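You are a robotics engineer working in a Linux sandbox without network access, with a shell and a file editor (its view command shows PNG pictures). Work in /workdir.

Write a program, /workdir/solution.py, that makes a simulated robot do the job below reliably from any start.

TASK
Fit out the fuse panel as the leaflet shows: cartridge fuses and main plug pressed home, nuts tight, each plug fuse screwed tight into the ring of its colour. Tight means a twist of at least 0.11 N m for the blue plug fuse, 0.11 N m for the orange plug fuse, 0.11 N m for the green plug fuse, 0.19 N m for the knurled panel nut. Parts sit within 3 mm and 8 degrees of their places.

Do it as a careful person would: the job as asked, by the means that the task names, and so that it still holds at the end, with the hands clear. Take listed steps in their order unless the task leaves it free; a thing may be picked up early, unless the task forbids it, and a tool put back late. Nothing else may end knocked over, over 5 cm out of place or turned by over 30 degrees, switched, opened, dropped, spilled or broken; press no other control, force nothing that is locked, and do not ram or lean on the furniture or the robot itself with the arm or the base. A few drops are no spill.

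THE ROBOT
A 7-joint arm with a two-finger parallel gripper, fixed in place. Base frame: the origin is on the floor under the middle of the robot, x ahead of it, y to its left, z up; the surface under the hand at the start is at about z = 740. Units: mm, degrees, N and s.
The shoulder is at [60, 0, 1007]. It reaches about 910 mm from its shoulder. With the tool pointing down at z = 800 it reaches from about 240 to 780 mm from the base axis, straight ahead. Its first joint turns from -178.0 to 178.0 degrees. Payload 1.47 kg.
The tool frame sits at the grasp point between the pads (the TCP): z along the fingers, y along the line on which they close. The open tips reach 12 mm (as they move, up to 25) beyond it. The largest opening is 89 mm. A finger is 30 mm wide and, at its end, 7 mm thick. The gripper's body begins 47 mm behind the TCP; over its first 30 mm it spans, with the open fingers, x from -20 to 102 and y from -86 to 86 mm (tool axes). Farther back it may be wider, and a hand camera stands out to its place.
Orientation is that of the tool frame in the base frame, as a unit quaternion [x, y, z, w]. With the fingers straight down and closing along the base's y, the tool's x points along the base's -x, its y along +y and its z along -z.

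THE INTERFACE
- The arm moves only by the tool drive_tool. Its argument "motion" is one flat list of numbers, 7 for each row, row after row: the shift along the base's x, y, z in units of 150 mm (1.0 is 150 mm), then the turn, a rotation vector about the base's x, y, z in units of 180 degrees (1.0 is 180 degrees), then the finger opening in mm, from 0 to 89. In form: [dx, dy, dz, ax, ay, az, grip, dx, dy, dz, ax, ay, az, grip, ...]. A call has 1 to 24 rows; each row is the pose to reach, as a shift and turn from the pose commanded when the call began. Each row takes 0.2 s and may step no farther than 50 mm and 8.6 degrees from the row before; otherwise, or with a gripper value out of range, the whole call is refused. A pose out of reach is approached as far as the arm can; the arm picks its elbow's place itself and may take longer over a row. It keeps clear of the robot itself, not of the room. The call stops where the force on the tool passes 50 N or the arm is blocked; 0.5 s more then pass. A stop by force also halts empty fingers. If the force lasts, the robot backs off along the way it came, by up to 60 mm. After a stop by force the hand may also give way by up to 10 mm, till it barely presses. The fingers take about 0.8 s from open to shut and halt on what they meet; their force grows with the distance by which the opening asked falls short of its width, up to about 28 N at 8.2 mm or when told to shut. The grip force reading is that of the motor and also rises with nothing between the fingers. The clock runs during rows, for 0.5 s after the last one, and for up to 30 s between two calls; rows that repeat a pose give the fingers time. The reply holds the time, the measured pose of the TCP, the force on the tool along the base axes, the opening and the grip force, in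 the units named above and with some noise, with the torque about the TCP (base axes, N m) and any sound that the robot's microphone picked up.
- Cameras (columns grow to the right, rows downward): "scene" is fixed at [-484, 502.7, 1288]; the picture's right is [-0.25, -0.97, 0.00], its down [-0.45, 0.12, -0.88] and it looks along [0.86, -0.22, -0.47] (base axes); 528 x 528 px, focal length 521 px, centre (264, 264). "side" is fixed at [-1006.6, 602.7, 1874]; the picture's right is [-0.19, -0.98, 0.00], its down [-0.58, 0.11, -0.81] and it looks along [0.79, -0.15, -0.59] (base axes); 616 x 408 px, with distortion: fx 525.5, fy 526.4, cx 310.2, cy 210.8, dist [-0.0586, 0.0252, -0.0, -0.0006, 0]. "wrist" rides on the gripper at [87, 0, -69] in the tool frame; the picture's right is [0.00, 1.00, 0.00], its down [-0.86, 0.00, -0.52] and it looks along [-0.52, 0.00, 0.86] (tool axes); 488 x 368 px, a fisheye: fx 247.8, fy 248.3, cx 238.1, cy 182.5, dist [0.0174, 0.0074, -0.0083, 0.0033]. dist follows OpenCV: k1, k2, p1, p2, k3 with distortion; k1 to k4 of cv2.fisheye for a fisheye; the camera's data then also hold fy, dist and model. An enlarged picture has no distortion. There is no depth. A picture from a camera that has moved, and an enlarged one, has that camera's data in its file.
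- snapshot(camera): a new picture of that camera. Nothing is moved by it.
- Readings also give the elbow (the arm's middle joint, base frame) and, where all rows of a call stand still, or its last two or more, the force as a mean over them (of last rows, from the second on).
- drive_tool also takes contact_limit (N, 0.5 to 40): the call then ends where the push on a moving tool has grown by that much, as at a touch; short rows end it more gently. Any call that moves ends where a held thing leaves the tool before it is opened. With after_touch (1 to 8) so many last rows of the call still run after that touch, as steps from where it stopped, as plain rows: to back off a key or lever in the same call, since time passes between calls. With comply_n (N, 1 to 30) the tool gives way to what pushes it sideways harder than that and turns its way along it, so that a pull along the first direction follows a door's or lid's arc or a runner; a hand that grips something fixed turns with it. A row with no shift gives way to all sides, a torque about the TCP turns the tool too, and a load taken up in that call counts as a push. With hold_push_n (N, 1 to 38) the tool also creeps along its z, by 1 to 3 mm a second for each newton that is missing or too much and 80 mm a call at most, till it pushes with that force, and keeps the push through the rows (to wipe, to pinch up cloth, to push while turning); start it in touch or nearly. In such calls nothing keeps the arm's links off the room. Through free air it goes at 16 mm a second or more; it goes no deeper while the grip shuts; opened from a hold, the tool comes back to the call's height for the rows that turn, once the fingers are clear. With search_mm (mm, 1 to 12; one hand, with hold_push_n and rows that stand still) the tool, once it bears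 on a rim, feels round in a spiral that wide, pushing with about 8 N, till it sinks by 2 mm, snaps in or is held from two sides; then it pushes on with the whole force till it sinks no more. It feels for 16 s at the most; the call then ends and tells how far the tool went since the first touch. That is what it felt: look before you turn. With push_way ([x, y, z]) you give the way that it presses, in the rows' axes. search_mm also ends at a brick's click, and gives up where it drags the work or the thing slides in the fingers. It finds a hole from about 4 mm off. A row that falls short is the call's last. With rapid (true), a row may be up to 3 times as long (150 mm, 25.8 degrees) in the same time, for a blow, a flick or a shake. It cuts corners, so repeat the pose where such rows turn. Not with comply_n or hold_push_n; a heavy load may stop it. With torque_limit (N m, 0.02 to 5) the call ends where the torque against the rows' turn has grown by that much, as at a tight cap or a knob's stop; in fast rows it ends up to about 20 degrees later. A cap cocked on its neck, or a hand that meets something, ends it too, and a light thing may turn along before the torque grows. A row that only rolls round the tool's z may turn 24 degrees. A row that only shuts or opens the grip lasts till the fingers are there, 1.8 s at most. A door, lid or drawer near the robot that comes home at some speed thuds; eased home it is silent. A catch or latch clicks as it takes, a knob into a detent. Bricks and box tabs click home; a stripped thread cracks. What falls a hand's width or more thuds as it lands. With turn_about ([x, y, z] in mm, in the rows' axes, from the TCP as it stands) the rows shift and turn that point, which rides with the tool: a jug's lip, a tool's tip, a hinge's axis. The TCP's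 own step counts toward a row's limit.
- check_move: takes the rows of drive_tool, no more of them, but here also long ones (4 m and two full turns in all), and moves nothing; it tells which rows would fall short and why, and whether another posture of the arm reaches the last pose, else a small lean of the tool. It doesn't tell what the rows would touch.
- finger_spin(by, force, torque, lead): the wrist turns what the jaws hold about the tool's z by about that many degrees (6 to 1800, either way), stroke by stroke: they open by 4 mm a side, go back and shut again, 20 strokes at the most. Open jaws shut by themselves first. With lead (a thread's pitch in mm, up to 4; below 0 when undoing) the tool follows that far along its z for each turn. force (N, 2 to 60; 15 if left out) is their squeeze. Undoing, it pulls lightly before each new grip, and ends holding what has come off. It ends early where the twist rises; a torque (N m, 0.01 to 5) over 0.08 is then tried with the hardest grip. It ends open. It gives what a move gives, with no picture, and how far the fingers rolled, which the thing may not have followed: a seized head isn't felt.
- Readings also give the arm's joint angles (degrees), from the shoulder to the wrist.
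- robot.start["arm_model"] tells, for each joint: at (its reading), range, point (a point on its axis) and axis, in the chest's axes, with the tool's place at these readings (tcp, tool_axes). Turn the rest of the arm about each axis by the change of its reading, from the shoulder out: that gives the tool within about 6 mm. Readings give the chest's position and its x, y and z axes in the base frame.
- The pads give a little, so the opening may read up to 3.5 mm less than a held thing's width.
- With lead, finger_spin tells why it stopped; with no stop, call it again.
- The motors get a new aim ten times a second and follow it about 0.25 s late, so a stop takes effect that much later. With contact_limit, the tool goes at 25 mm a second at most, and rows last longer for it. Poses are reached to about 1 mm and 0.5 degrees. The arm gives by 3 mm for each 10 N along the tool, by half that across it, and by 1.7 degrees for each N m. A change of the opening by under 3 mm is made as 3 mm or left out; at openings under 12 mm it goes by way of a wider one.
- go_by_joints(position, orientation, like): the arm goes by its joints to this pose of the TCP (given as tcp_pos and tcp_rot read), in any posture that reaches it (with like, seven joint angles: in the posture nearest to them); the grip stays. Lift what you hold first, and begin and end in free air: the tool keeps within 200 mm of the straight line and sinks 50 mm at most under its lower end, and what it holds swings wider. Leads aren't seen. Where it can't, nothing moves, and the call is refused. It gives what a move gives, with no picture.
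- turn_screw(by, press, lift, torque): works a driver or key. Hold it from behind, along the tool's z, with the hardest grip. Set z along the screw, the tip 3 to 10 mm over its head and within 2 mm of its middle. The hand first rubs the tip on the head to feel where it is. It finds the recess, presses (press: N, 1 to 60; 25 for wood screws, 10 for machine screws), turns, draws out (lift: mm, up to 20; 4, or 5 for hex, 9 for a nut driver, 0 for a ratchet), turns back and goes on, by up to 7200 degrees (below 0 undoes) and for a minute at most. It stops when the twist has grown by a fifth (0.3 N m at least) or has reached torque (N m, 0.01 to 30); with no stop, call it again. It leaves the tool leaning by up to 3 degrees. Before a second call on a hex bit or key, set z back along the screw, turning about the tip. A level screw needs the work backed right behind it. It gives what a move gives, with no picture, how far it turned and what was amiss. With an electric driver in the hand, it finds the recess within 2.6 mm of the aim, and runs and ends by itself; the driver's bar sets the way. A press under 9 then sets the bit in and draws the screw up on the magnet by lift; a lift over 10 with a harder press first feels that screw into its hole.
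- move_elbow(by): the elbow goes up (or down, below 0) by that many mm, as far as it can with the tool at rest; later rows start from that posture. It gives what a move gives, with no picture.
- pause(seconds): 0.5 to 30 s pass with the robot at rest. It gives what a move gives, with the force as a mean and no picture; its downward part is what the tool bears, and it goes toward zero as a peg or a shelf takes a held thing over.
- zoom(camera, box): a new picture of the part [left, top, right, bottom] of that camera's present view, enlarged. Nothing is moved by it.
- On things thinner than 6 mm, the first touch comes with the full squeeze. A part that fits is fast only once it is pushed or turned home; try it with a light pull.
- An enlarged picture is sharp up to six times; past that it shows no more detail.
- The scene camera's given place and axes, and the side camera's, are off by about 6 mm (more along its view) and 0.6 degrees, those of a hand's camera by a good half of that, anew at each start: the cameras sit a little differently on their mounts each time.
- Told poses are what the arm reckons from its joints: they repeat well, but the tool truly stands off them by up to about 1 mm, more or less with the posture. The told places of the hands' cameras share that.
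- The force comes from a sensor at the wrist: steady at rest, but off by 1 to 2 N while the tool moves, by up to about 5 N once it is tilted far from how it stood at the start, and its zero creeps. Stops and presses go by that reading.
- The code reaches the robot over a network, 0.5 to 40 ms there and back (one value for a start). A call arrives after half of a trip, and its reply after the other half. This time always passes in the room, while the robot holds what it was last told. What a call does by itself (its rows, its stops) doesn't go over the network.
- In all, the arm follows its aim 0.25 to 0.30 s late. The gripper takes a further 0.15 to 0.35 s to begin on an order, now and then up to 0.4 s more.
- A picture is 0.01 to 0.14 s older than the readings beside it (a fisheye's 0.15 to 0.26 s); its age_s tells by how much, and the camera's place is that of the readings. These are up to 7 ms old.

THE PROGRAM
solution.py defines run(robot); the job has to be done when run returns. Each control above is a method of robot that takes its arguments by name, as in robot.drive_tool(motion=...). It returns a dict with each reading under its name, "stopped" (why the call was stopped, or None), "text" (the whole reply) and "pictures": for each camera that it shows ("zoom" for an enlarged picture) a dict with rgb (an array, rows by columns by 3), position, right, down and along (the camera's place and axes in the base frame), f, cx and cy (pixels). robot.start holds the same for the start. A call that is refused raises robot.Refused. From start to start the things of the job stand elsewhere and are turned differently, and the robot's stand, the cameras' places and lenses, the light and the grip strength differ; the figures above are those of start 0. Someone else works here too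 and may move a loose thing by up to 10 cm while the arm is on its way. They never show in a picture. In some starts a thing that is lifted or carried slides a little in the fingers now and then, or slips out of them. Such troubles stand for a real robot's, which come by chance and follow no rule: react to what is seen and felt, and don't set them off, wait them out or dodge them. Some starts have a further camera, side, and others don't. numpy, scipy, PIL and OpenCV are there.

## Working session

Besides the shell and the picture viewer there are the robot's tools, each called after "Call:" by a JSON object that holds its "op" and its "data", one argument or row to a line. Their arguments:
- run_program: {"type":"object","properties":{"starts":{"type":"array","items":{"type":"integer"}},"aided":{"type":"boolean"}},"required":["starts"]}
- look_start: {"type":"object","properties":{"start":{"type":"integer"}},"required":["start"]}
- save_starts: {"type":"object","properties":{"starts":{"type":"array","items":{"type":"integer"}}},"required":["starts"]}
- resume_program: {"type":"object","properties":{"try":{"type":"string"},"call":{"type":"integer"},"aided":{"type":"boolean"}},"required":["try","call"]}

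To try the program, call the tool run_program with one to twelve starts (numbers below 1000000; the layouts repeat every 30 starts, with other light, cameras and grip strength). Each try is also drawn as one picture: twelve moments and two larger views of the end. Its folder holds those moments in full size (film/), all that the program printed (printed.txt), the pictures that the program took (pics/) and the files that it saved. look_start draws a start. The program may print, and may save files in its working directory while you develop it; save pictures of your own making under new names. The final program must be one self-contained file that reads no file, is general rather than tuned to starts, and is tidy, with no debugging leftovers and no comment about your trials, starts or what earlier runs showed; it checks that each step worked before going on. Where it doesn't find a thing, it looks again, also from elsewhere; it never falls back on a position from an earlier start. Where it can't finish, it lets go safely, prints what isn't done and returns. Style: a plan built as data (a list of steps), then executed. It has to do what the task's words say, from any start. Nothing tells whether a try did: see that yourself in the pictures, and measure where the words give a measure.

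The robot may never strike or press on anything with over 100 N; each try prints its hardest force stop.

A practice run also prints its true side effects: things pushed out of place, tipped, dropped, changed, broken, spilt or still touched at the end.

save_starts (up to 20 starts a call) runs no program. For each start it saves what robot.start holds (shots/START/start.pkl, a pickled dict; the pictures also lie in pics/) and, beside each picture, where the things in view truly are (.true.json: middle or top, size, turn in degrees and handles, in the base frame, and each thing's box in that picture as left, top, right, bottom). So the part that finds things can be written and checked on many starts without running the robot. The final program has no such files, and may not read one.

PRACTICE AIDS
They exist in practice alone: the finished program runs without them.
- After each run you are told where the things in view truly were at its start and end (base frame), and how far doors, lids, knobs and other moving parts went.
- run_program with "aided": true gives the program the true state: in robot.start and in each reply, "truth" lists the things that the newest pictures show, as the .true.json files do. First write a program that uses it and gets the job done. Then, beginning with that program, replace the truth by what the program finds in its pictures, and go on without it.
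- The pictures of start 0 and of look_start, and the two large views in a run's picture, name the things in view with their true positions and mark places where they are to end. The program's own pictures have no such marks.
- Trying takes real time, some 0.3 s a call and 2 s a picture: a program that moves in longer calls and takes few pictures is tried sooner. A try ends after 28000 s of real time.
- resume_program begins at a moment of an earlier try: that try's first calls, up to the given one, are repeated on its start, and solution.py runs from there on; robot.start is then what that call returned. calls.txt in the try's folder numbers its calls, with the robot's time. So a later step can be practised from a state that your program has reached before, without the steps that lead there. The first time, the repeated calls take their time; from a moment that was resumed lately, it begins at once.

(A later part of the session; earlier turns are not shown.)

```bash
cd /workdir; cat src/f_bench.py; awk -F/ '$1>=982 && $1<=1240' runs/050_start84/log.txt | grep -e sightings -e combed | cut -c1-330 | head -70
```

```text
# ---------------------------------------------------------------- what is known of the bench

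LEVEL = (4, 4, 0.01, 0.01, 0.01, 4)  # the spread of something that lies flat


@dataclass(eq=False)
class Sighting:
    kind: Kind
    point: np.ndarray
    contrast: float

    def solid(self, floor):
        """About the room that the part takes up."""
        top = floor.rest_point(self.point, self.kind)[2] + self.kind.stature / 2
        return lathe((self.kind.marks[0][0][1] + 5, top), at=self.point[:2], sides=12)


def find_cover_roughly(views):
    """Where the cover lies, from pictures taken anywhere, and how sure that is."""
    charts = [Chart([view], shift(380, 150, BENCH + 3), (520, 650), 5) for view in views]
    return best_match(charts, standing_on('wood', COVER_PLATE, 18), range(0, 360, 7))


class Bench:
    """The panel, the things around it and where loose parts were seen."""

    def __init__(self, panel):
        self.panel, self.wall = panel, None
        self.cover = None  # its pose, while it lies neither in the hand nor on its seat
        self.fitted = {}  # by step: (kind, pose in the panel's frame)
        self.things = {}  # by name: (shape, pose)
        self.tall, self.screens, self.sightings, self.barren = [], [], [], []
        self.lost = []  # where a part has left the hand during the present step
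        self.spots = []  # (pose, how much of the bench's own wood shows round it)

    def chart(self, views, height, step=4):
        chart = Chart(views, self.panel @ shift(-50, -40, height), (540, 270), step)
        if self.wall is not None:
            chart.seen *= carry(inverse(self.wall), chart.points)[..., 0] < -2
        return chart

    def panel_shape(self):
        lids = [pose for kind, pose in self.fitted.values() if kind is PANEL_COVER]
        shape = PANEL
        if lids:
            shape = PANEL_CASE[:1] + moved(COVER_PLATE, lids[0]) + PANEL_TOPS + moved(COVER_HANDLE, lids[0], True)
        return shape + [piece for kind, pose in self.fitted.values()
                        if kind is not PANEL_COVER and (pose[2, 3] > RIM or not lids)
                        for piece in moved(kind.shape, pose, plain=True)]

    def search_panel(self, views, headings):
        shape = standing_on('wood', [piece for piece in self.panel_shape() if piece[0] != 'dark'], 18)
        score, pose = best_match([self.chart(views, 30)], shape, headings)
        log('search panel', score, pose[:3, 3])  #DEV
        if score < 0.2:
            raise Trouble('the panel is not to be seen')
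        self.panel = pose @ shift(z=-30)

    def follow_panel(self, views, shape=None):
        """The panel's pose as these views show it, or None. Keeps its place on the bench up to date."""
        shape = shape or self.panel_shape()
        pose, fit = refine(shape, self.panel, views, (3, 3, 1.5, 0.25, 0.25, 1),
                           (5, 3.5, 2, 1.2, 0.8, 0.6), axes=self.panel)
        log('follow panel', fit, six(inverse(self.panel) @ pose))  #DEV
        draw('panel', views, shape, pose)  #DEV
        if fit < 0.4:
            return None
        self.panel = shift(*pose[:2, 3], self.panel[2, 3]) @ spin(z=bearing(pose[:3, 0]))
        return pose

    def map_room(self, views):
        """Finds the wall and the leaflet, the two tall things near the work."""
        chart = Chart(views, self.panel @ shift(340, -50), (160, 180), 2)
        rise = cv2.Sobel(cv2.GaussianBlur(chart.look('pale'), (0, 0), 1.5), -1, 1, 0)
        rise *= cv2.erode(chart.seen, np.ones((9, 9)))
        foot = carry(inverse(self.panel), chart.points[np.arange(len(rise)), rise.argmax(axis=1)])
        slope, distance = siegelslopes(foot[:, 0], foot[:, 1])
        self.wall = self.panel @ shift(distance) @ spin(z=-np.degrees(np.arctan(slope)))
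        _, leaflet = best_match([Chart(views, self.panel @ shift(0, 140), (400, 130), 3)],
                                LEAFLET_FOOT, np.arange(-24, 25, 2))
        leaflet, _ = refine(LEAFLET, leaflet, views, (10, 10, 0.01, 0.01, 0.01, 2), (12, 8, 4, 2))
        unseen = carry(self.panel, slab((-900, 600), (250, 700), (300,)))
        self.tall = [unseen, carry(self.wall, slab((0, 400), (-700, 700), (900,))),
                     *[carry(leaflet, solid) for solid in LEAFLET_SOLIDS]]
        self.screens = [carry(leaflet, LEAFLET_BODY)]
        log('wall', distance, slope, 'leaflet', six(inverse(self.panel) @ leaflet))  #DEV

    def map_things(self, views):
        """Finds the low things that the hand has to keep clear of."""
        for name, shape, sign, height, headings in (
                ('board', BOARD, BOARD_SIGN, 21, range(-30, 31, 5)),
                ('block', BLOCK, standing_on(None, BLOCK, 15), 22, range(-42, 45, 7)),
                ('carton', CARTON, standing_on('wood', CARTON, 15), 19, range(-90, 90, 12))):
            score, pose = best_match([self.chart(views, height)], sign, headings)
            guesses = [pose @ shift(z=-height)] if score > 0.25 else []
            guesses += [self.things[name][1]] if name in self.things else []
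            if guesses:
                pose, fit = max((refine(shape, guess, views, LEVEL, (12, 8, 5, 3, 2)) for guess in guesses),
                                key=lambda entry: entry[1])
                if fit > 0.5 or name not in self.things:
                    self.things[name] = (shape, pose)
                log(name, score, fit, six(inverse(self.panel) @ pose))  #DEV

    def find_cover(self, views):
        """Finds the loose cover, on the bench, on the case or leaning against it."""
        sign = standing_on(None, COVER_PLATE, 18)
        _, pose = max((best_match([self.chart(views, height, 5)], sign, range(0, 360, 8))
                       for height in (3, 22, COVER_TOP + 8)), key=lambda entry: entry[0])
        pose, fit = max((refine(COVER, pose @ spin(x=tilt) @ shift(z=-3), views, (8, 8, 20, 6, 6, 5),
                                (12, 9, 6, 4, 2, 1.5)) for tilt in (0, -20, 20)), key=lambda entry: entry[1])
        self.cover = pose if fit > 0.4 else None
        log('cover', fit, six(inverse(self.panel) @ pose))  #DEV

    def spot_parts(self, views):
        """Lists the places that look like loose parts. What a surer kind explains counts for less."""
        taken = [(kind, (self.panel @ pose)[:3, 3]) for kind, pose in self.fitted.values()]
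        self.sightings = []
        for kind in KINDS:
            chart = self.chart(views, 0.7 * kind.stature + 5, 2.5)
            others = [sighting.point for sighting in self.sightings if sighting.contrast > 0.2]
            for rank, marks in enumerate(kind.marks):
                for contrast, point in sorted(chart.blobs(marks), key=lambda blob: -blob[0])[:6]:
                    known = [at for other, at in taken if other is kind or at[2] > BENCH + COVER_TOP]
                    known += [sighting.point for sighting in self.sightings if sighting.kind is kind]
                    if not near(point, known, 24) and carry(inverse(self.panel), point)[0] > -540:
                        doubt = (rank + within_outline(point, self.panel) + near(point, others, 24)
                                 + 2 * near(point, self.barren, 15))
                        self.sightings.append(Sighting(kind, point, contrast * 0.3 ** doubt))
        log('sightings', [(s.kind.name[:5], round(float(s.contrast), 2), *carry(inverse(self.panel), s.point)[:2].round().astype(int).tolist()) for s in self.sightings if s.contrast > .12])  #DEV

    def map_spots(self, views):
        """Lists the places where a part might be set down."""
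        chart = self.chart(views, 0)
        wood = chart.mean('wood', np.ones((17, 17)))
        x, y, _ = np.moveaxis(carry(inverse(self.panel), chart.points[::5, ::5]), 2, 0)
        chosen = (x > -410) & (x < 340) & (y > -180) & (y < 95)
        self.spots = [(self.panel @ shift(*at), share)
                      for *at, share in zip(x[chosen], y[chosen], wood[::5, ::5][chosen])]

    def is_fitted(self, point):
        return any(np.linalg.norm(carry(self.panel, pose[:3, 3]) - point) < 12 for _, pose in self.fitted.values())

    def forget(self, point):
        self.sightings = [sighting for sighting in self.sightings if not near(sighting.point, [point], 28)]

    def terrain(self, but=None):
        """The map of everything on the bench but the loose part at that place."""
        solids = self.tall + [carry(self.panel, solid) for solid in PANEL_SOLIDS]
        solids += [carry(pose, points) for shape, pose in self.things.values() for _, points in shape]
        placed = [(kind, self.panel @ pose) for kind, pose in self.fitted.values()]
        if self.cover is not None and (but is None or not near(but, [self.cover[:3, 3]], 20)):
            placed.append((PANEL_COVER, self.cover))
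        solids += [carry(pose, points) for kind, pose in placed for _, points in kind.shape]
        floor = Terrain(self.panel, solids)
        loose = [seen.solid(floor) for seen in self.sightings
                 if seen.contrast > 0.12 and not within_outline(seen.point, self.panel)
                 and (but is None or not near(but, [seen.point], 28))]
        return Terrain(self.panel, solids, loose)


def within_outline(point, pose):
    """Whether the point lies over the panel, or the cover, at this pose."""
    return bool(np.all(np.abs(carry(inverse(pose), point)[:2]) < (152, 66)))


def near(point, others, distance):
    return any(np.hypot(*(point - other)[:2]) < distance for other in others)
1005/1391 sightings [('main ', 0.33, -305, 82), ('blue ', 0.56, 302, -205), ('green', 0.21, -500, -140), ('green', 0.2, -503, -90), ('nut', 0.44, -522, 215), ('nut', 0.26, -500, -297)]
1019/1404   combed 0.00 at [ 87.1 -24.2  42.2] tilt 139.5
1019/1405   combed 0.00 at [88.8 33.4 38.7] tilt 1.2
1019/1406   combed 0.00 at [86.4 36.8 45.7] tilt 3.6
1019/1407   combed 0.00 at [101.7 -55.9  50.9] tilt 135.1
1019/1408   combed 0.00 at [136.7  -0.2  56.7] tilt 52.5
1019/1409   combed 0.00 at [125.6  15.4  65. ] tilt 22.9
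1038/1427   combed 0.00 at [-148.   -40.8   49. ] tilt 0.9
1038/1428   combed 0.00 at [-137.     0.    55.1] tilt 0.0
1038/1429   combed 0.00 at [-148.6   42.1   50.2] tilt 20.9
1038/1430   combed 0.00 at [-59.  -30.3  75.7] tilt 52.6
1038/1431   combed 0.00 at [-72.2   4.8  64.8] tilt 53.9
1038/1432   combed 0.00 at [-60.8  44.   80.1] tilt 54.8
1046/1439   combed 0.00 at [ -0.2 -25.5  72.2] tilt 47.3
1046/1440   combed 0.00 at [ -4.7 -12.1  77.8] tilt 26.8
1046/1441   combed 0.00 at [-1.2 34.3 73.6] tilt 16.2
1046/1442   combed 0.00 at [ 28.3 -27.   49.8] tilt 64.8
1046/1443   combed 0.00 at [ 16.5 -19.7  60.1] tilt 138.8
1046/1444   combed 0.00 at [25.7 47.4 53.8] tilt 1.2
1070/1467 sightings [('main ', 0.31, -305, 82), ('blue ', 0.61, 303, -205), ('nut', 0.47, 333, -220), ('nut', 0.45, -522, 217), ('nut', 0.28, 133, -295), ('nut', 0.28, 103, -293)]
1085/1481   combed 0.00 at [ 87.7 -25.4  40.6] tilt 143.5
1085/1482   combed 0.00 at [89.  33.3 38.8] tilt 1.2
1085/1483   combed 0.00 at [86.9 36.5 45.6] tilt 2.7
1085/1484   combed 0.00 at [102. -56.  51.] tilt 135.1
1085/1485   combed 0.00 at [137.   -0.   56.9] tilt 52.3
1085/1486   combed 0.00 at [126.   15.4  65.2] tilt 23.2
1104/1505   combed 0.00 at [-148.8  -40.2   48.4] tilt 2.2
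1104/1506   combed 0.00 at [-137.     0.    55.1] tilt 0.0
1104/1507   combed 0.00 at [-148.3   42.8   50.4] tilt 22.2
1104/1508   combed 0.00 at [-58.9 -31.2  76. ] tilt 50.4
1104/1509   combed 0.00 at [-72.    4.4  64.7] tilt 53.8
1104/1510   combed 0.00 at [-83.4  45.1  54.8] tilt 0.1
1112/1517   combed 0.00 at [ -0.6 -24.9  69.9] tilt 34.9
1112/1518   combed 0.00 at [ -2.2 -10.8  78.9] tilt 28.0
1112/1520   combed 0.00 at [-1.3 34.3 73.6] tilt 15.7
1112/1521   combed 0.00 at [ 29.3 -26.7  49.1] tilt 65.6
1112/1522   combed 0.00 at [ 17.2 -19.5  59.7] tilt 139.0
1112/1523   combed 0.00 at [25.3 45.  53.4] tilt 2.1
1137/1547 sightings [('main ', 0.35, -305, 80), ('blue ', 0.52, 302, -205), ('nut', 0.45, -525, 215), ('nut', 0.25, 62, 68), ('nut', 0.25, 112, -308)]
1152/1561   combed 0.00 at [ 87.1 -24.3  41.6] tilt 140.3
1152/1562   combed 0.00 at [88.6 33.6 38.8] tilt 0.8
1152/1563   combed 0.00 at [86.5 36.7 45.5] tilt 2.7
1152/1564   combed 0.00 at [100.1 -55.2  50.4] tilt 138.8
1152/1566   combed 0.00 at [131.6   4.5  50.7] tilt 23.3
1152/1567   combed 0.00 at [125.5  15.6  64.9] tilt 22.6
1170/1586   combed 0.00 at [-148.1  -40.5   48.8] tilt 1.3
1170/1587   combed 0.00 at [-137.     0.    55.1] tilt 0.0
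1170/1588   combed 0.00 at [-149.4   43.9   49.9] tilt 22.8
1170/1589   combed 0.00 at [-59.1 -29.6  75.4] tilt 52.9
1170/1590   combed 0.00 at [-72.4   5.3  64.5] tilt 53.8
1170/1591   combed 0.00 at [-61.1  44.3  79.8] tilt 54.2
1179/1597   combed 0.00 at [  0.1 -25.4  72.1] tilt 48.0
1179/1598   combed 0.00 at [ -1.8 -11.7  79. ] tilt 29.6
1179/1599   combed 0.00 at [-1.4 34.5 73.4] tilt 16.7
1179/1600   combed 0.00 at [ 28.3 -27.   49.5] tilt 65.4
1179/1601   combed 0.00 at [ 16.3 -19.5  60.2] tilt 139.2
1179/1602   combed 0.00 at [25.6 48.  53.5] tilt 5.0
1202/1625 sightings [('main ', 0.35, -305, 83), ('blue ', 0.56, 302, -205), ('green', 0.19, 80, -82), ('nut', 0.43, -525, 215), ('nut', 0.25, -500, -297)]
1224/1647   combed 0.00 at [ 93.2 -25.3  37.9] tilt 141.9
1224/1648   combed 0.00 at [91.  32.5 36.2] tilt 0.8
1224/1649   combed 0.00 at [94.1 36.4 43.7] tilt 2.4
1224/1650   combed 0.00 at [136.4 -44.3  54.5] tilt 2.1
1224/1651   combed 0.00 at [105.7  -2.8  67.3] tilt 141.2
1224/1652   combed 0.00 at [104.7  47.4  63.9] tilt 13.4
1240/1662   combed 0.00 at [-143.1  -21.3   39.2] tilt 52.7
1240/1663   combed 0.00 at [-136.     5.4   51.6] tilt 26.1
1240/1664   combed 0.00 at [-130.6   17.9   71.7] tilt 28.5
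1240/1665   combed 0.00 at [-51.6 -42.1  62. ] tilt 80.1
1240/1666   combed 0.00 at [-52.4  11.7  57.2] tilt 58.8
1240/1667   combed 0.00 at [-59.6  28.6  71.7] tilt 26.9
```

```bash
cd /workdir; cat src/h_fitting.py
```

```text
# ---------------------------------------------------------------- fitting parts to the panel

@dataclass(frozen=True)
class Press:
    force: float


@dataclass(frozen=True)
class Screw:
    pitch: float
    torque: float
    lift: float  # how far the open fingers must rise to swing clear of the part's neighbours


@dataclass(frozen=True, eq=False)
class Step:
    title: str
    kind: Optional[Kind]  # None for the plug fuse of the ring's colour
    seat: np.ndarray  # the part's final pose in the panel's frame
    fasten: Union[Press, Screw, None] = None


class Fitter(Handler):
    """Carries out the steps of a plan."""

    ATTEMPTS = 12
    STROKE_END = 168.0  # the last joint's angle at the end of a stroke
    HOME = 2.5  # how far above its seat a fitted part may be measured

    def sight_panel(self, hidden):
        """The panel's pose as seen past the load. A grazing view only tells whether it is still in its place."""
        bench, view = self.bench, self.camera.snapshot()
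        view.cover.append(hidden)
        known, panel = bench.panel, bench.follow_panel([view])
        if panel is None:
            raise Trouble('the panel has moved')
        if angle(view.pose[:3, 2], -UP) > 58 and apart(panel, known) < 7:
            panel = bench.panel = known
        return panel

    def insert(self, step):
        """Puts the load into its seat and returns its pose there, or None if this grip will not do."""
        arm, bench, kind, load = self.arm, self.bench, step.kind, self.load
        for _ in range(3):
            seat = bench.panel @ step.seat
            tools, cost = self.seat_costs(kind, [inverse(load.held)], [load.width], seat, bench.terrain())
            if not np.isfinite(cost.min()):
                return None
            cost += 0.03 * np.abs(posture(tools).roll - arm.stance[5])
            self.travel(within_reach(shift(z=kind.entry + 24) @ tools[cheapest(cost)]), rest=2)
            self.check_load()
            pose = arm.pose @ load.held
            panel = bench.panel if kind is PANEL_COVER else self.sight_panel(carry(pose, kind.points))
            goal = kind.nearest(pose, panel @ step.seat) @ inverse(load.held)
            if np.linalg.norm(turn_between(tools[cheapest(cost)], goal)) < 5 and self.feel_in(step, goal):
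                return arm.pose @ load.held
        raise Trouble(f'the {kind.name} did not go in')

    def thread_takes(self):
        """Starts the load on its thread and tries it with a light pull."""
        arm = self.arm
        self.turn(arm.pose @ self.load.held, 60, 12, torque_limit=0.1)
        before = arm.pose
        arm.reach(shift(z=3) @ before, 1.5)
        taken = (arm.pose - before)[2, 3] < 1.5 and arm.force[2] < -2.5
        log('  pulled', (arm.pose - before)[2, 3], arm.force)  #DEV
        arm.drive(line(arm.aim, before, 8))
        return taken

    def feel_in(self, step, goal):
        """Lowers the load at the goal. If it lands on the rim, tries round the lowest landing so far."""
        arm, kind = self.arm, step.kind
        grid = spin(z=bearing(goal[:3, 0])) @ np.diag([0.9, 1.0, 1, 1])
        untried = list(carry(grid, [(along, across, 0) for along in range(-6, 7) for across in range(-3, 4)]))
        lowest = np.array([0, 0, np.inf])
        for _ in range(9):
            untried.sort(key=lambda offset: np.hypot(*(offset - lowest)[:2]))
            trial = shift(*untried.pop(0)) @ goal
            over = shift(z=kind.entry + 2.5) @ trial
            for stop in (within_reach(shift(z=6.5) @ over), shift(z=3) @ over, over):
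                if not arm.reach(stop, 8):
                    raise Trouble(f'the {kind.name} did not get over its seat')
            unloaded = arm.force
            start = arm.pose  #DEV
            arm.reach(shift(z=-4) @ trial, 1.3, contact_limit=3.5)
            if not arm.holding:
                raise Trouble(f'the {kind.name} has slipped out')
            log('  felt', (trial - goal)[:2, 3], 'height', arm.pose[2, 3] - goal[2, 3], 'side', (start[:3, 3] - goal[:3, 3])[:2], (arm.pose[:3, 3] - goal[:3, 3])[:2], arm.force)  #DEV
            landing = ((arm.bear(kind.push, unloaded) if kind.push else arm.pose) - goal)[:3, 3]
            doubtful = (abs(landing[2] - kind.inside) < 1.5 and isinstance(step.fasten, Screw)
                        and posture(arm.pose).lean < 15 and arm.joints[6] < 100)
            if self.thread_takes() if doubtful else landing[2] < kind.inside:
                return True
            if landing[2] < lowest[2] - 0.4:
                lowest = landing
            landed = arm.pose
            arm.reach(shift(z=4) @ landed, 4)
            if (arm.force - unloaded)[2] < -4:  # it holds against the lift, so it has caught after all
                log('  caught', arm.force)  #DEV
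                arm.drive(line(arm.aim, landed, 8))
                return True
        arm.reach(shift(z=14) @ arm.pose, 7)
        return False

    def bring(self, step, pose=None):
        """Fetches a part, takes a better hold of it if need be, and puts it into its seat."""
        for _ in range(4):
            pose = self.locate(step.kind) if pose is None else pose
            self.pick(step.kind, pose, self.bench.panel @ step.seat)
            pose = self.insert(step)
            if pose is not None:
                return pose
            self.set_down()
        raise Trouble(f'no grip takes the {step.kind.name} to its seat')

    def upright_tool(self, step, roll):
        """The plain grip, from straight above, on a seated part: the one nearest to this roll."""
        grip = min(step.kind.grips, key=lambda grip: grip.cost)
        tools = self.bench.panel @ step.seat @ np.array(step.kind.twins) @ grip.tool
        postures = posture(tools)
        unfit = (postures.lean > 3) | (np.abs(postures.roll) > self.STROKE_END)
        return tools[np.argmin(np.abs(postures.roll - roll) + 1000 * unfit)], grip.width

    def press(self, step):
        """Presses a part home with the shut fingertips, which also tell how deep it sits."""
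        arm = self.arm
        tool, _ = self.upright_tool(step, arm.stance[5])
        crown = carry(self.bench.panel @ step.seat, step.kind.points)[:, 2].max()
        tool[2, 3] = crown + tip_reach(0)
        self.travel(within_reach(shift(z=26) @ tool), rest=0)
        arm.fingers(0)
        arm.reach(shift(z=14) @ tool, 6, contact_limit=4)
        unloaded, snaps = arm.force, arm.snaps
        arm.reach(shift(z=-4) @ tool, 1.5, contact_limit=4)
        for force in (step.fasten.force, step.fasten.force + 10):
            height = arm.bear(force, unloaded)[2, 3] - tool[2, 3]
            log('  pressed', force, 'height', height, 'snaps', arm.snaps - snaps)  #DEV
            if arm.snaps > snaps:
                break
        self.withdraw()
        if not -3.5 < height < (3.5 if arm.snaps > snaps else 2.2):
            raise Trouble(f'the {step.kind.name} is not pressed home')

    def turn(self, axis, degrees, stride, pitch=0.0, **limits):
        """Turns the gripped part clockwise about the upright through `axis`; returns how far the hand went."""
        arm, before, joint = self.arm, self.arm.pose, self.arm.joints[6]
        start = frame(before[:3, 3], arm.aim[:3, :3])
        if posture(start).lean < 1.2:
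            axis = frame(axis[:3, 3], (start @ DOWN)[:3, :3])
        else:
            stride = min(stride, 8)
        if apart(arm.aim, start) > 1.5:
            arm.drive([start])
        count = max(1, int(np.ceil(degrees / stride)))
        arm.drive([axis @ shift(z=-pitch * turn / 360) @ spin(z=-turn) @ inverse(axis) @ start
                   for turn in np.arange(1, count + 1) * degrees / count], **limits)
        rolled = arm.joints[6] - joint
        return rolled + wrap(-turn_between(before, arm.pose)[2] - rolled)

    def turn_back(self, point, width, lift):
        """Opens the fingers and brings them square over the point again, with the wrist turned back."""
        arm = self.arm
        arm.fingers(width + self.RELEASE)
        clear = frame(point + lift * UP, plumb(arm.pose)[:3, :3])
        rows = [clear @ spin(z=-15 * row) for row in range(2 * int((arm.joints[6] + self.STROKE_END + 2) // 30) + 1)]
        if arm.drive(line(arm.aim, clear, 11) + rows):
            arm.reach(shift(z=-lift) @ rows[-1], 3, contact_limit=4)
        if np.linalg.norm(arm.pose[:3, 3] - point) > 2.8:
            raise Trouble('the fingers met something')

    def tighten(self, axis, torque, zero):
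        """Turns on in small steps while the part resists. True once it has borne more than the torque."""
        twists = []
        while len(twists) < 6 or (len(twists) < 34 and max(twists) > 0.08):
            self.turn(axis, 3, 3)
            twists.append(self.arm.twist - zero)
            log('    twist', twists[-1], self.arm.joints[6], self.arm.force, self.arm.pose[2, 3])  #DEV
            if sum(twists[-3:]) / 3 > torque + 0.06 or twists[-1] > torque + 0.17:
                return True
        # Where the pads slip over the corners of the head before that, the peaks tell.
        return np.mean(sorted(twists)[-3:]) > torque + 0.03

    def screw(self, step, pose):
        """Turns a part down its thread, stroke by stroke, until it is tight."""
        arm, kind, thread = self.arm, step.kind, step.fasten
        axis = self.bench.panel @ step.seat
        tool, width = self.upright_tool(step, -self.STROKE_END)
        left = pose[2, 3] - axis[2, 3]
        if self.load and posture(arm.pose).lean < 7 and apart(arm.pose, shift(z=left) @ tool) < 3:
            self.load = None
        else:
            if self.load:
                self.let_go()
            arm.fingers(width + self.RELEASE)
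            self.travel(within_reach(shift(z=left + 35) @ tool), rest=0)
            self.close_on(shift(z=left) @ tool, width)
        for _ in range(20):
            room, free = self.STROKE_END - arm.joints[6], (left - 1.5) / thread.pitch * 360
            degrees, stride = (min(room, free), 16) if free > 20 else (room, 7)
            went = self.turn(axis, degrees, stride, thread.pitch, torque_limit=0.1)
            left -= went * thread.pitch / 360
            log('  stroke', went, 'left', left, 'z', arm.pose[2, 3], 'off', (arm.pose - axis)[:2, 3], arm.force, 'twist', arm.twist, arm.width, arm.reply['grasp_force'], arm.reply['stopped'])  #DEV
            snug = bool(arm.reply['stopped']) or arm.twist > 0.14
            if left < -3.5 or not (snug or went > degrees - 20):
                break
            if snug or degrees > room - 30:
                self.turn_back(tool[:3, 3] + max(left, -1) * UP, width, thread.lift)
                zero = arm.mean_twist() if snug else 0
                self.shut_on(width)
                if snug and self.tighten(axis, thread.torque, zero):
                    self.let_go()
                    return
        raise Trouble(f'the {kind.name} does not get tight')

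    def inspect(self, step):
        """The pose of the part on or near the step's seat, or None. It is measured against the panel."""
        bench, kind = self.bench, step.kind
        seat = bench.panel @ step.seat
        if kind is PANEL_COVER:
            pose, views = self.examine_cover(seat)
            if pose is None or pose[2, 3] > seat[2, 3] + 5:
                return pose
            panel = bench.follow_panel(views, PANEL_CASE[:1] + moved(COVER_PLATE[:1], step.seat, True) + PANEL_TOPS)
        else:
            shown = [(look, points) for look, points in kind.shape
                     if seat[2, 3] < BENCH + RIM or carry(seat, points)[:, 2].max() > BENCH + COVER_TOP + 3]
            first = self.look_at(seat[:3, 3] + 8 * UP, kind.radius + 18)
            views = [first, self.look_at(seat[:3, 3] + 8 * UP, kind.radius + 18, first)]
            wide = self.camera.snapshot()
            wide.cover.append(carry(shift(z=3) @ seat, kind.points))
            panel = bench.follow_panel([wide])
            pose, quality = measure(kind, shown, [bench.panel @ step.seat], views, 9, (3, 3, 4, 6, 6, 6))
            log('inspect', quality, report(self, kind, pose))  #DEV
            if quality < 0.3:
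                return None
        return kind.tidy(pose if panel is None else bench.panel @ inverse(panel) @ pose)

    def sits(self, step, pose, highest):
        if pose is None:
            return False
        aside, above, askew = step.kind.miss(pose, self.bench.panel @ step.seat)
        log('  sits', aside, above, askew)  #DEV
        return aside < 2.5 and -3 < above < highest and askew < (2 if step.kind is PANEL_COVER else 7)

    def ring_colour(self, step):
        """The colour of the ring round a socket."""
        middle = self.bench.panel @ shift(*step.seat[:2, 3], COVER_TOP)
        ring = carry(middle, lathe((23.7, 0)))
        views = []
        for _ in range(2):
            views.append(self.look_at(middle[:3, 3], 45, *views))
            shares = {colour: sample(views[-1].look(colour), views[-1].project(ring)).mean() for colour in COLOURS}
            second, best = sorted(shares, key=shares.get)[-2:]
            log('ring', shares)  #DEV
            if shares[best] > shares[second] + 0.25:
                return best
        raise Trouble('the colour of the ring is not clear')

    def attempt(self, step, again):
        bench, kind = self.bench, step.kind
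        pose = self.inspect(step) if again else None
        if not self.sits(step, pose, kind.inside if step.fasten else self.HOME):
            pose = self.bring(step, pose)
        if isinstance(step.fasten, Screw):
            self.screw(step, pose)
        elif self.load:
            self.let_go()
        if isinstance(step.fasten, Press):
            self.press(step)
        bench.fitted[step.title] = (kind, step.seat)
        try:
            pose = self.inspect(step)
        finally:
            del bench.fitted[step.title]
        if not self.sits(step, pose, self.HOME):
            raise Trouble(f'the {kind.name} does not sit right')
        bench.forget(pose[:3, 3])
        bench.lost.clear()
        bench.fitted[step.title] = (kind, inverse(bench.panel) @ pose)
        if kind is PANEL_COVER:
            bench.cover = None

    def carry_out(self, step):
        """Does one step; after a mishap it frees the hand, looks round again and tries anew."""
        for number in range(self.ATTEMPTS):
            try:
                log('=====', step.title, number)  #DEV
                if number:
                    self.free_hand()
                if self.bench is None:
                    self.begin()
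                if number or not self.surveys:
                    self.survey()
                if step.kind is None:
                    step = replace(step, kind=PLUG_FUSES[self.ring_colour(step)])
                self.attempt(step, number > 0)
                return True
            except MISHAPS as mishap:
                print(f'{step.title}: {mishap}')
        return False

    def finish(self):
        """Lets go of anything held and takes the hand well clear of the work."""
        try:
            self.free_hand()
            if self.bench is not None:
                self.travel(self.hub())
        except MISHAPS as mishap:
            print(f'while clearing the hand: {mishap}')


# ---------------------------------------------------------------- the job

PLAN = [
    *[Step(f'cartridge fuse {number}', CARTRIDGE_FUSE, shift(*at, 23) @ spin(y=90), Press(force=15))
      for number, at in enumerate(CLIPS, 1)],
    Step('cover', PANEL_COVER, shift(z=RIM)),
    *[Step(f'nut {number}', PANEL_NUT, shift(*at, 44.3), Screw(pitch=1.0, torque=0.19, lift=0))
      for number, at in enumerate(STUDS, 1)],
    *[Step(f'plug fuse {number}', None, shift(*at, 35), Screw(pitch=3.6, torque=0.11, lift=19))
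      for number, at in enumerate(SOCKETS, 1)],
    Step('main plug', PLUG, shift(*MAIN_SOCKET, 45) @ spin(z=90), Press(force=22)),
]


def run(robot):
    fitter = Fitter(robot)
    remaining = list(PLAN)
    remaining = prepare(fitter, remaining)  #DEV
    while remaining and fitter.carry_out(remaining[0]):
        print(f'done: {remaining.pop(0).title}')
    fitter.finish()
    if remaining:
        print('not done: ' + ', '.join(step.title for step in remaining))
```

```bash
cd /workdir; ls runs/050_start84 | grep -E "^k" | head -20; cat src/z_dev.py | sed -n 1,75p; grep -n "marks\|class Kind" -A0 src/d_parts.py; sed -n 95,203p src/d_parts.py
```

```text
k002_survey.pkl
k007_survey.pkl
k077_survey.pkl
k097_survey.pkl
k123_survey.pkl
k149_survey.pkl
k175_survey.pkl
k203_survey.pkl
k211_survey.pkl
k237_survey.pkl
k245_survey.pkl
k259_survey.pkl
k288_survey.pkl


# ---------------------------------------------------------------- development only
import builtins, pickle, time, os, json
np.set_printoptions(precision=2, suppress=True, linewidth=200)
_dev = dict(log=None, trace=None, arm=None, n=0, t0=time.time(), truth={}, on=False)


def log(*a):
    s = ' '.join(f'{v:.2f}' if isinstance(v, (float, np.floating)) else str(v) for v in a)
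    if not _dev['on']:
        if _dev.get('say'): builtins.print(s)
        return
    t = _dev['arm'].reply['t']
    for f in (_dev['log'], _dev['trace']): builtins.print(f'{t:.0f}/{time.time() - _dev["t0"]:.0f}', s, file=f, flush=True)


def print(*a):
    builtins.print(*a)
    if _dev['on']: log('>>', *a)


def six(pose):
    return np.r_[pose[:3, 3], turn_between(np.eye(4), pose)]


def trace(arm, rows, last, limits):
    if not _dev['on']: return
    r = arm.reply; known = ('t', 'tcp_pos', 'tcp_rot', 'contact_force', 'moment', 'width', 'grasp_force', 'joint angles', 'elbow', 'chest position', 'chest axes', "joints allow a turn about the tool's z of")
    extra = [l for l in r['text'].split('\n') if l.split(':')[0] not in known and not l.startswith('truth')]
    builtins.print('   ', r['t'], len(rows), limits or '', 'p', arm.pose[:3, 3], 'lag', last[:3, 3] - arm.pose[:3, 3], 'F', r['contact_force'], 'Mz', r['moment'][2], 'w', r['width'], 'q', np.round(r['joint angles']).astype(int), extra, file=_dev['trace'], flush=True)
    odd = [l for l in extra if not l.startswith(('mean force', 'stops so far')) and 'as much as was asked' not in l and limits != 'elbow']
    if odd: log('      !', odd)


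def draw(tag, views, shape, pose, stacked=False):
    if not _dev['on']: return
    ims = []
    for view in views[:5]:
        z = 2 if view.fisheye else 1
        im = np.ascontiguousarray(cv2.resize(view.picture['rgb'][:, :, ::-1], None, fx=z, fy=z, interpolation=cv2.INTER_CUBIC))
        m = edge_marks(view, ordered(shape, pose, view, stacked), pose, 0.7)
        for u, w in zip((view.project(carry(pose, m[:, :3])) + .5) * z - .5, m[:, 7]): cv2.circle(im, (int(u[0] * 16), int(u[1] * 16)), 14, (0, 255, 0) if w > .2 else (255, 0, 255), -1, cv2.LINE_AA, 4)
        ims.append(im)
    h = max(i.shape[0] for i in ims); _dev['n'] += 1
    cv2.imwrite(f'd{_dev["n"]:03d}_{_dev["arm"].reply["t"]:.0f}_{tag.split()[-1]}.jpg', np.hstack([np.pad(i, ((0, h - i.shape[0]), (0, 0), (0, 0))) for i in ims]), [1, 85])


def keep(tag, views, bench, *more):
    if not _dev['on']: return
    _dev['n'] += 1
    pickle.dump(dict(views=[(v.picture, v.cover) for v in views], fix=views[0].eye.fix, wood=views[0].eye.wood, panel=bench.panel, fitted={k: (v[0].name, v[1]) for k, v in bench.fitted.items()}, more=more), open(f'k{_dev["n"]:03d}_{tag}.pkl', 'wb'))


def keep_measure(kind, shape, guesses, views, limit, spread, axes):
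    if not _dev['on']: return
    vs = [({**v.picture, 'rgb': cv2.imencode('.png', v.picture['rgb'])[1]}, v.cover) for v in views]
    pickle.dump(dict(kind=kind.name, shape=shape, guesses=guesses, views=vs, limit=limit, spread=spread, axes=axes, fix=views[0].eye.fix, wood=views[0].eye.wood, truth=_dev['truth']), open(f'm{_dev["n"] + 1:03d}.pkl', 'wb'))


def report(handler, kind, pose):
    s = f'at {carry(inverse(handler.bench.panel), pose[:3, 3]).round(1)} tilt {angle(pose[:3, 2], UP):.1f}'
    name = {'nut': 'knurled panel nut', 'cover': 'panel cover'}.get(kind.name, kind.name)
    c = carry(pose, (0, 0, 11.3)) if kind is PANEL_COVER else pose[:3, 3]
    T = [t for t in _dev['truth'] if t['name'] == name]
    if T:
        t = min(T, key=lambda t: np.linalg.norm(c - t['centre'])); s += f' err {(c - t["centre"]).round(1)} t{t.get("tilt")}'
    return s


def prepare(fitter, steps):
    _dev.update(on=True, log=open('log.txt', 'w'), trace=open('trace.txt', 'w'), arm=fitter.arm, t0=time.time())
    call = fitter.arm.call

    def spy(control, **kw):
36:class Kind:
--
39:    marks: list  # sets of (look, radius) by which it shows from afar
--
114:    'cartridge fuse', CARTRIDGE, marks=[[('red', 10), ('brass', 24)]],
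--
127:    'cover', COVER, marks=[], usual=[], others=[], twins=[np.eye(4)],
--
132:    'nut', NUT, marks=[[('steel', 11), ('foreign', 12)], [('shine', 11)]],
--
140:    f'{colour} plug fuse', plug_fuse(colour), marks=[[(colour, 16)]],
--
148:    'main plug', MAIN_PLUG, marks=[[('ruddy', 21), ('black', 21)], [('black', 20)]],
        twins = [seat @ twin for twin in self.twins]
        goal = max(twins, key=lambda twin: np.sum(twin[:3, :3] * pose[:3, :3]))
        if self.round:
            return frame(seat[:3, 3], (swing(pose[:3, 2], goal[:3, 2]) @ pose)[:3, :3])
        return goal

    def miss(self, pose, seat):
        """How far the part is off its seat: sideways, upward, and in degrees."""
        goal = self.nearest(pose, seat)
        off = pose[:3, 3] - goal[:3, 3]
        return np.hypot(*off[:2]), off[2], np.linalg.norm(turn_between(goal, pose))


ALL_ROUND = [spin(z=turn) for turn in range(0, 360, 15)]
ANY_PITCH = range(-170, 181, 10)
PAD_CORNERS = (-11.5, 11.5)
STRADDLE = 36  # an opening with which one finger is inside the case and the other outside

CARTRIDGE_FUSE = Kind(
    'cartridge fuse', CARTRIDGE, marks=[[('red', 10), ('brass', 24)]],
    usual=attitudes([90])[:8], others=attitudes([0, 35, 65]),
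    twins=[flip @ twin for flip in (np.eye(4), DOWN) for twin in ALL_ROUND],
    grips=(grips(shift(), 13.7, range(10, 171, 10), (2.5, 4), natural=90)
           + grips(spin(x=90), 50.6, [0], (2, -2), range(-15, 16, 5), cost=30)
           + [grip for skew in (-12, -6, 6, 12) for grip in
              grips(spin(x=90) @ spin(z=skew), 52, [0], (2,), range(-9, 10, 3), cost=60)]
           + [grip for along in range(-20, 21, 5) for grip in
              grips(shift(z=along), 13.7, range(30, 91, 10), (3,), (0, 11), natural=90, cost=10 + abs(along) / 2)]
           + [grip for along in range(-21, 22, 3) for depth, cost in ((3, 30), (2, 110)) for grip in
              grips(shift(z=along), 13.7, range(30, 91, 10), (depth,), (15,), natural=90, cost=cost + abs(along) / 2)]),
    stature=20, lean=6, rests=[spin(x=90)], entry=9.5, inside=7.7)
PANEL_COVER = Kind(
    'cover', COVER, marks=[], usual=[], others=[], twins=[np.eye(4)],
    grips=[grip for turn, width, cost in ((90, 10, 0), (270, 10, 0), (0, 42.5, 60), (180, 42.5, 60))
           for grip in grips(shift(HANDLE_X, 0, 13) @ spin(z=turn), width, [0], (8,), (0,), cost=cost)],
    stature=22, lean=9, rests=[spin()], entry=12, inside=4, round=False)
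PANEL_NUT = Kind(
    'nut', NUT, marks=[[('steel', 11), ('foreign', 12)], [('shine', 11)]],
    usual=attitudes([0]), others=attitudes([20, 45, 70, 90, 120, 150, 180]), twins=ALL_ROUND,
    grips=(grips(shift(z=2.5), 23.7, ANY_PITCH, (5.5, 3.5, 1.5))
           + grips(shift(z=2.5), 23.7, (-140, -50, -40, 40, 50, 140), (1.5,), PAD_CORNERS, cost=10)
           + grips(shift(z=2.5), 23.7, (-140, -135, -45, -40, 0, 40, 45, 135, 140), (1.5,), (-3, 3), cost=10)
           + end_grips(14.6)),
    stature=15, lean=10, rests=[spin(x=tilt) for tilt in (0, 90, 104)], entry=8.8, inside=8)
PLUG_FUSES = {colour: Kind(
    f'{colour} plug fuse', plug_fuse(colour), marks=[[(colour, 16)]],
    usual=attitudes([0]), others=attitudes([25, 55, 80, 110, 145, 180]), twins=ALL_ROUND,
    grips=(grips(shift(z=11), 32.9, ANY_PITCH, (5, 3))
           + grips(shift(z=11), 32.9, (-140, 140), (3,), PAD_CORNERS, cost=10)
           + end_grips(36.3)),
    stature=36, lean=51, rests=[spin(x=tilt) for tilt in (0, 80, 105)], entry=19, inside=10)
    for colour in COLOURS}
PLUG = Kind(
    'main plug', MAIN_PLUG, marks=[[('ruddy', 21), ('black', 21)], [('black', 20)]],
    usual=attitudes([0], range(0, 180, 20)), others=attitudes([38, 125]) + attitudes([38, 75, 125, 180], (45, 90, 135)),
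    twins=[np.eye(4), spin(z=180)],
    grips=(grips(shift(z=13), 11.8, [0], (7,))
           + grips(shift(z=14), 11.8, [-20, -10, 10, 20], (3.5,), cost=4)
           + [grip for turn in range(0, 180, 15) for grip in
              grips(shift(z=-2) @ spin(z=turn), 42.6, ANY_PITCH, (4,), cost=25)]),
    stature=44, lean=35, rests=[spin(x=38), spin(), spin(x=125), spin(y=95)], entry=13.5, inside=9.5, push=9,
    round=False)
KINDS = [CARTRIDGE_FUSE, PLUG, *PLUG_FUSES.values(), PANEL_NUT]


class Touches(NamedTuple):
    """Ways to move a part along x with a fingertip."""
    tools: np.ndarray
    openings: np.ndarray
    costs: np.ndarray
    presses: np.ndarray  # whether the tip bears down as it goes
    core: np.ndarray  # the points of the part that need free way
    ways: range  # how far the part may be moved
    gearing: int  # by how many times the tip has to go farther than the part


@cache
def cartridge_touches(sideways):
    """Lengthwise, the tip hooks over the rear end, the steeper and farther the surer, or at a pinch rubs on the top.

    Sideways, it lies flat on the middle and rolls the cartridge.
    """
    hooks = [(0, reach) for reach in ((10, 18, 25) if sideways else (-3, -15, -27))]
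    hooks += [] if sideways else itertools.product((16, 25, 35, 45), (3, 5, 8, 12))
    made = []
    for (slope, reach), roll, yaw, side in itertools.product(hooks, (-10, 0, 10), (0, 180), (-1, 0, 1)):
        opening = STRADDLE * abs(side)
        touch = spin(x=roll) @ shift(z=7) @ spin(y=-slope) @ shift(15 - reach, side * (opening / 2 + 3.5))
        cost = abs(roll) + (2000 / slope + 150 / reach if slope else 100.0 if sideways else 300.0)
        made.append((touch @ spin(z=yaw) @ DOWN @ shift(z=-tip_reach(opening)), opening, cost, True))
    core = lathe(*[(5, along) for along in np.linspace(-23.5, 23.5, 13)], sides=8)
    return Touches(*map(np.array, zip(*made)), core, range(0, 17 if sideways else 101, 4), 1 + sideways)


def plain_touches(kind, pose):
    """The shut fingertips shove a part at this pose from behind, or at a pinch rub on its top."""
    points = carry(pose, kind.points)
    (rear, _, bottom), top = points.min(axis=0), points[:, 2].max()
    crown = points[points[:, 2] > top - 1].mean(axis=0)
    made = []
    for lean, heading, yaw in itertools.product((0, 22, 44), range(0, 360, 45), range(0, 360, 90)):
        tool = spin(z=heading) @ spin(y=lean) @ spin(z=yaw - heading) @ DOWN
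        pads = carry(tool, hand_cloud(0)[0])
        heights = pads[:, 2] - pads[:, 2].min()
        tip, front = pads[heights < 1].mean(axis=0), pads[heights < top - bottom, 0].max()
        broadside = yaw % 180 > 0
        made += [(shift(rear - 4 - front, -tip[1], bottom + 4 - tip[2]) @ tool, 0, lean - 20 * broadside, False),
                 (shift(*crown - tip) @ tool, 0, 250.0 + 2 * lean + 60 * broadside, True)]
    return Touches(*map(np.array, zip(*made)), 0.6 * kind.cloud, range(0, 97, 12), 1)
```

```bash
cd /workdir; sed -n 1,200p src/c_vision.py; cat dev/mlib.py | head -40
```

```text
# ---------------------------------------------------------------- vision
# A look rates each pixel from 0 to 1 by its log colour, taken relative to the bench's wood:
# u is red over green, v is blue over green, l is brightness.

def plainness(u, v):
    return ramp(v - u, 0.2, 0.36) * ramp(v - u, 0.95, 0.75) * ramp(u + v, -0.45, -0.25)


LOOKS = {
    'blue': lambda u, v, l: ramp(v - u, 0.8, 1.05),
    'green': lambda u, v, l: ramp(-u - v / 2, 0.4, 0.6) * ramp(v, 0.3, 0.1),
    'orange': lambda u, v, l: ramp(u, 0.15, 0.27) * ramp(v, -0.2, -0.35),
    'red': lambda u, v, l: ramp(u, 0.22, 0.4) * ramp(v, -0.22, -0.08),
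    'copper': lambda u, v, l: ramp(u, 0.12, 0.25) * ramp(v, 0.05, -0.08),
    'brass': lambda u, v, l: ramp(v + 1.3 * u, -0.18, -0.35) * ramp(np.abs(u), 0.33, 0.2),
    'grey': lambda u, v, l: plainness(u, v),
    'steel': lambda u, v, l: plainness(u, v) * ramp(l, -0.55, -0.15),
    'polish': lambda u, v, l: plainness(u, v) * ramp(l, -0.35, 0.15),
    'black': lambda u, v, l: ramp(v - u - l / 4, 0.2, 0.36) * ramp(l, -0.05, -0.4),
    'label': lambda u, v, l: ramp(v - u, 0.1, 0.25) * ramp(v - u, 0.95, 0.75) * ramp(u, -0.6, -0.45),
    'light': lambda u, v, l: ramp(v - u, 0.1, 0.25) * ramp(l, 0.1, 0.45),
    'dark': lambda u, v, l: ramp(l, 0.1, -0.35),
    'wood': lambda u, v, l: ramp(np.abs(v - u + 0.05), 0.4, 0.25) * ramp(np.abs(v + 1.3 * u), 0.3, 0.2),
    'pine': lambda u, v, l: ramp(v - u, 0.25, 0.1) * ramp(l, -0.25, 0.15),
    'navy': lambda u, v, l: ramp(v - u, 0.6, 0.85),
    'foreign': lambda *colour: 1 - np.maximum(LOOKS['wood'](*colour), LOOKS['pine'](*colour)),
    'ruddy': lambda u, v, l: ramp(u, 0.12, 0.25) * ramp(v + u, -0.1, 0.05),
    'shine': lambda u, v, l: plainness(u, v) * ramp(l - v + u, -0.8, 0.8),
    'pale': lambda u, v, l: ramp(l + v - u, -1, 2),
    'ring': lambda *colour: np.max([LOOKS[name](*colour) for name in COLOURS], axis=0),
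}
COLOURS = ('blue', 'orange', 'green')
SHADES = {'light': 1, 'dark': -1}
FAINT = {'steel': 0.6, 'polish': 1.0, 'pine': 0.5, 'black': 0.3}


def log_colour(rgb):
    return np.log(np.asarray(rgb, np.float32) + 6)


class Eye:
    """What is known of one camera: the error of its told place and how wood looks to it."""

    def __init__(self, picture):
        self.fix = np.eye(4)
        self.learn_wood(picture['rgb'].reshape(-1, 3))

    def learn_wood(self, pixels):
        colour = log_colour(pixels)
        self.wood = log_colour((100, 72, 46))
        for radius in (0.2, 0.15, 0.12):
            off = colour - self.wood
            woody = (np.hypot(off[:, 0] - off[:, 1], off[:, 2] - off[:, 1]) < radius) & (np.abs(off[:, 1]) < 0.6)
            if woody.any():
                self.wood = np.median(colour[woody], axis=0)


class View:
    """One picture; `cover` holds the solids that hide parts of it."""

    def __init__(self, picture, eye, cover=()):
        self.picture, self.eye, self.cover = picture, eye, list(cover)
        self.size = picture['rgb'].shape[:2]
        self.focal = np.array([picture['f'], picture.get('fy', picture['f'])])
        self.centre = np.array([picture['cx'], picture['cy']]) - 0.5
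        self.fisheye = picture.get('model') == 'fisheye'
        axes = np.array([picture['right'], picture['down'], picture['along']]).T
        self.told = frame(picture['position'], Rotation.from_matrix(axes).as_matrix())
        self.smooth = cv2.GaussianBlur(picture['rgb'].astype(np.float32), (0, 0), 0.8)
        self.maps = {}

    @property
    def pose(self):
        return self.told @ self.eye.fix

    def project(self, points, told=False):
        local = carry(inverse(self.told if told else self.pose), points)
        flat, depth = local[..., :2], local[..., 2:]
        if not self.fisheye:
            return flat / np.maximum(depth, 1.0) * self.focal + self.centre
        off = np.arctan2(np.linalg.norm(flat, axis=-1, keepdims=True), depth)
        bent = off * np.polyval([*self.picture['dist'][::-1], 1], np.minimum(off, 1.3) ** 2)
        return unit(flat) * bent * self.focal + self.centre

    def ray(self, pixel):
        return unit(self.pose[:3, :3] @ np.r_[(pixel - self.centre) / self.focal, 1])

    def pixels_per_mm(self, point):
        return self.focal[0] / np.linalg.norm(point - self.pose[:3, 3])

    def look(self, name):
        if name not in self.maps:
            colour = log_colour(self.smooth) - self.eye.wood
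            red, green, blue = np.moveaxis(colour, 2, 0)
            self.maps[name] = LOOKS[name](red - green, blue - green, colour.mean(2)).astype(np.float32)
        return self.maps[name]

    def seen(self):
        """1 where the picture shows the room, 0 where it is hidden or blank."""
        hidden = (paint([self.project(solid) for solid in self.cover], self.size) > 0).astype(np.uint8)
        if self.fisheye:
            rows, columns = np.indices(self.size)
            hidden[np.hypot(columns - self.centre[0], rows - self.centre[1]) > 1.02 * self.focal[0]] = 1
        return 1 - cv2.dilate(hidden, np.ones((7, 7), np.uint8)).astype(np.float32)


class Chart:
    """Several views laid out on one level plane, as if seen from straight above."""

    def __init__(self, views, plane, half, step):
        self.views, self.plane, self.step = views, plane, step
        xs, ys = np.meshgrid(*[np.arange(-h, h + step / 2, step) for h in half])
        self.points = carry(plane, np.dstack([xs, ys, 0 * xs]))
        self.sources = [view.project(self.points).astype(np.float32) for view in views]
        self.weights = [self.lay(view.seen(), source) * unit(view.pose[:3, 3] - self.points)[..., 2] ** 2
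                        for view, source in zip(views, self.sources)]
        self.seen, self.maps = (sum(self.weights) > 0.02).astype(np.float32), {}

    @staticmethod
    def lay(image, source):
        return cv2.remap(image, source, None, cv2.INTER_LINEAR)

    def look(self, name):
        if name not in self.maps:
            total = sum(self.lay(view.look(name), source) * weight
                        for view, source, weight in zip(self.views, self.sources, self.weights))
            self.maps[name] = (total / (sum(self.weights) + 1e-6)).astype(np.float32)
        return self.maps[name]

    def mean(self, name, zone, least=0.7):
        """The mean of a look over the seen part of a zone, with the zone's middle at each point."""
        total, area = (correlate(image, zone) for image in (self.look(name) * self.seen, self.seen))
        return total / np.maximum(area, least * zone.sum())

    def scores(self, shape, heading):
        """From 0 to 1 at each point: how well each of the shape's looks stands out where it should."""
        outlines = [carry(spin(z=heading), points)[:, :2] / self.step for _, points in shape]
        reach = int(np.abs(np.vstack(outlines)).max() + 2)
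        labels = paint([outline + reach for outline in outlines], (2 * reach + 1,) * 2)
        contrasts = []
        for name in {look for look, _ in shape if look}:
            own = pieces_of(shape, name)[labels]
            contrasts.append(self.mean(name, own) - self.mean(name, (labels > 0) & ~own))
        return np.exp(np.mean(np.log(np.clip(contrasts, 0.02, 1)), axis=0))

    def blobs(self, marks):
        """Where round patches, each of a look and radius, stand out on all sides: (contrast, point)."""
        contrasts = []
        for name, radius in marks:
            outer = int((1.4 * radius + 10) / self.step)
            xs, ys = np.meshgrid(*[np.arange(-outer, outer + 1) * self.step] * 2)
            distance = np.hypot(xs, ys)
            ring = (distance > 1.4 * radius + 2) & (distance <= outer * self.step)
            around = np.max([self.mean(name, ring & (side >= 0), 0.05) for side in (xs, -xs, ys, -ys)], axis=0)
            contrasts.append(self.mean(name, distance <= radius) - around)
        contrast = np.exp(np.mean(np.log(np.clip(contrasts, 0.005, 1)), axis=0))
        peaks = (contrast == cv2.dilate(contrast, np.ones((int(44 / self.step),) * 2, np.uint8))) & (contrast > 0.07)
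        return list(zip(contrast[peaks], self.points[peaks]))


def best_match(charts, shape, headings):
    """The best score of a shape in charts of one plane, and its pose there."""
    found = []
    for heading in headings:
        score = np.mean([chart.scores(shape, heading) for chart in charts], axis=0)
        at = np.unravel_index(np.argmax(score), score.shape)
        found.append((score[at], frame(charts[0].points[at], charts[0].plane[:3, :3]) @ spin(z=heading)))
    return max(found, key=lambda entry: entry[0])


def pieces_of(shape, name):
    return np.array([False] + [look == name for look, _ in shape])


def paint(outlines, size):
    """A picture of piece numbers, from 1 on, with later pieces over earlier ones."""
    labels = np.zeros(size, np.uint8)
    for number, outline in enumerate(outlines, 1):
        hull = cv2.convexHull(np.round(np.clip(outline, -2e4, 2e4) * 16).astype(np.int32))
        cv2.fillConvexPoly(labels, hull, number, shift=4)
    return labels


def stencils(shape, labels, border):
    """For each look, +1 where the shape shows it and less than 0 in a border round the shape."""
    square = np.ones((2 * border + 1,) * 2, np.uint8)
    around = (cv2.dilate(labels, square) > 0) & (labels == 0)
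    rim = cv2.dilate(around.astype(np.uint8), np.ones((5, 5), np.uint8)) > 0
    for name in {look for look, _ in shape if look}:
        own = pieces_of(shape, name)[labels]
        beside = cv2.dilate((own & rim).astype(np.uint8), square) > 0
        yield name, own.astype(np.float32) - 0.5 * (around & beside).astype(np.float32)


def ordered(shape, pose, view, stacked):
    """The pieces of a stack along its own z, far ones first."""
    if not stacked:
        return shape
from data import *
NAME={'nut':'knurled panel nut','cover':'panel cover'}
KINDS={k.name:k for k in S.KINDS+[S.PANEL_COVER]}
def loadm(f):
    M=pickle.load(open(f,'rb'))
    pics=[({**p,'rgb':cv2.imdecode(p['rgb'],1)},c) for p,c in M['views']]
    eye=S.Eye(pics[0][0]); eye.fix=M['fix']; eye.wood=M['wood']
    M['views']=[S.View(p,eye,c) for p,c in pics]; M['K']=KINDS[M['kind']]; M['f']=f
    M['ctx']='hand' if M['axes'] is not None else 'hover' if M['spread'][2]==0.25 else 'inspect' if M['limit']==9 else 'examine'
    T=[t for t in M['truth'] if t['name']==NAME.get(M['kind'],M['kind'])]
    g=M['guesses'][0][:3,3]
    M['true']=min(T,key=lambda t:np.linalg.norm(g-t['centre'])) if T else None
    if M['true'] and np.linalg.norm(g-M['true']['centre'])>30: M['true']=None
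    return M
def cases(kind,ctx=None,runs='*'):
    for f in sorted(glob.glob(f'/workdir/runs/{runs}/m*.pkl')):
        M=pickle.load(open(f,'rb'))
        if kind not in M['kind']: continue
        M=loadm(f)
        if ctx is None or M['ctx'] in ctx: yield M
def short(M): return M['f'].split('runs/')[1].replace('_start','_').replace('.pkl','')
```

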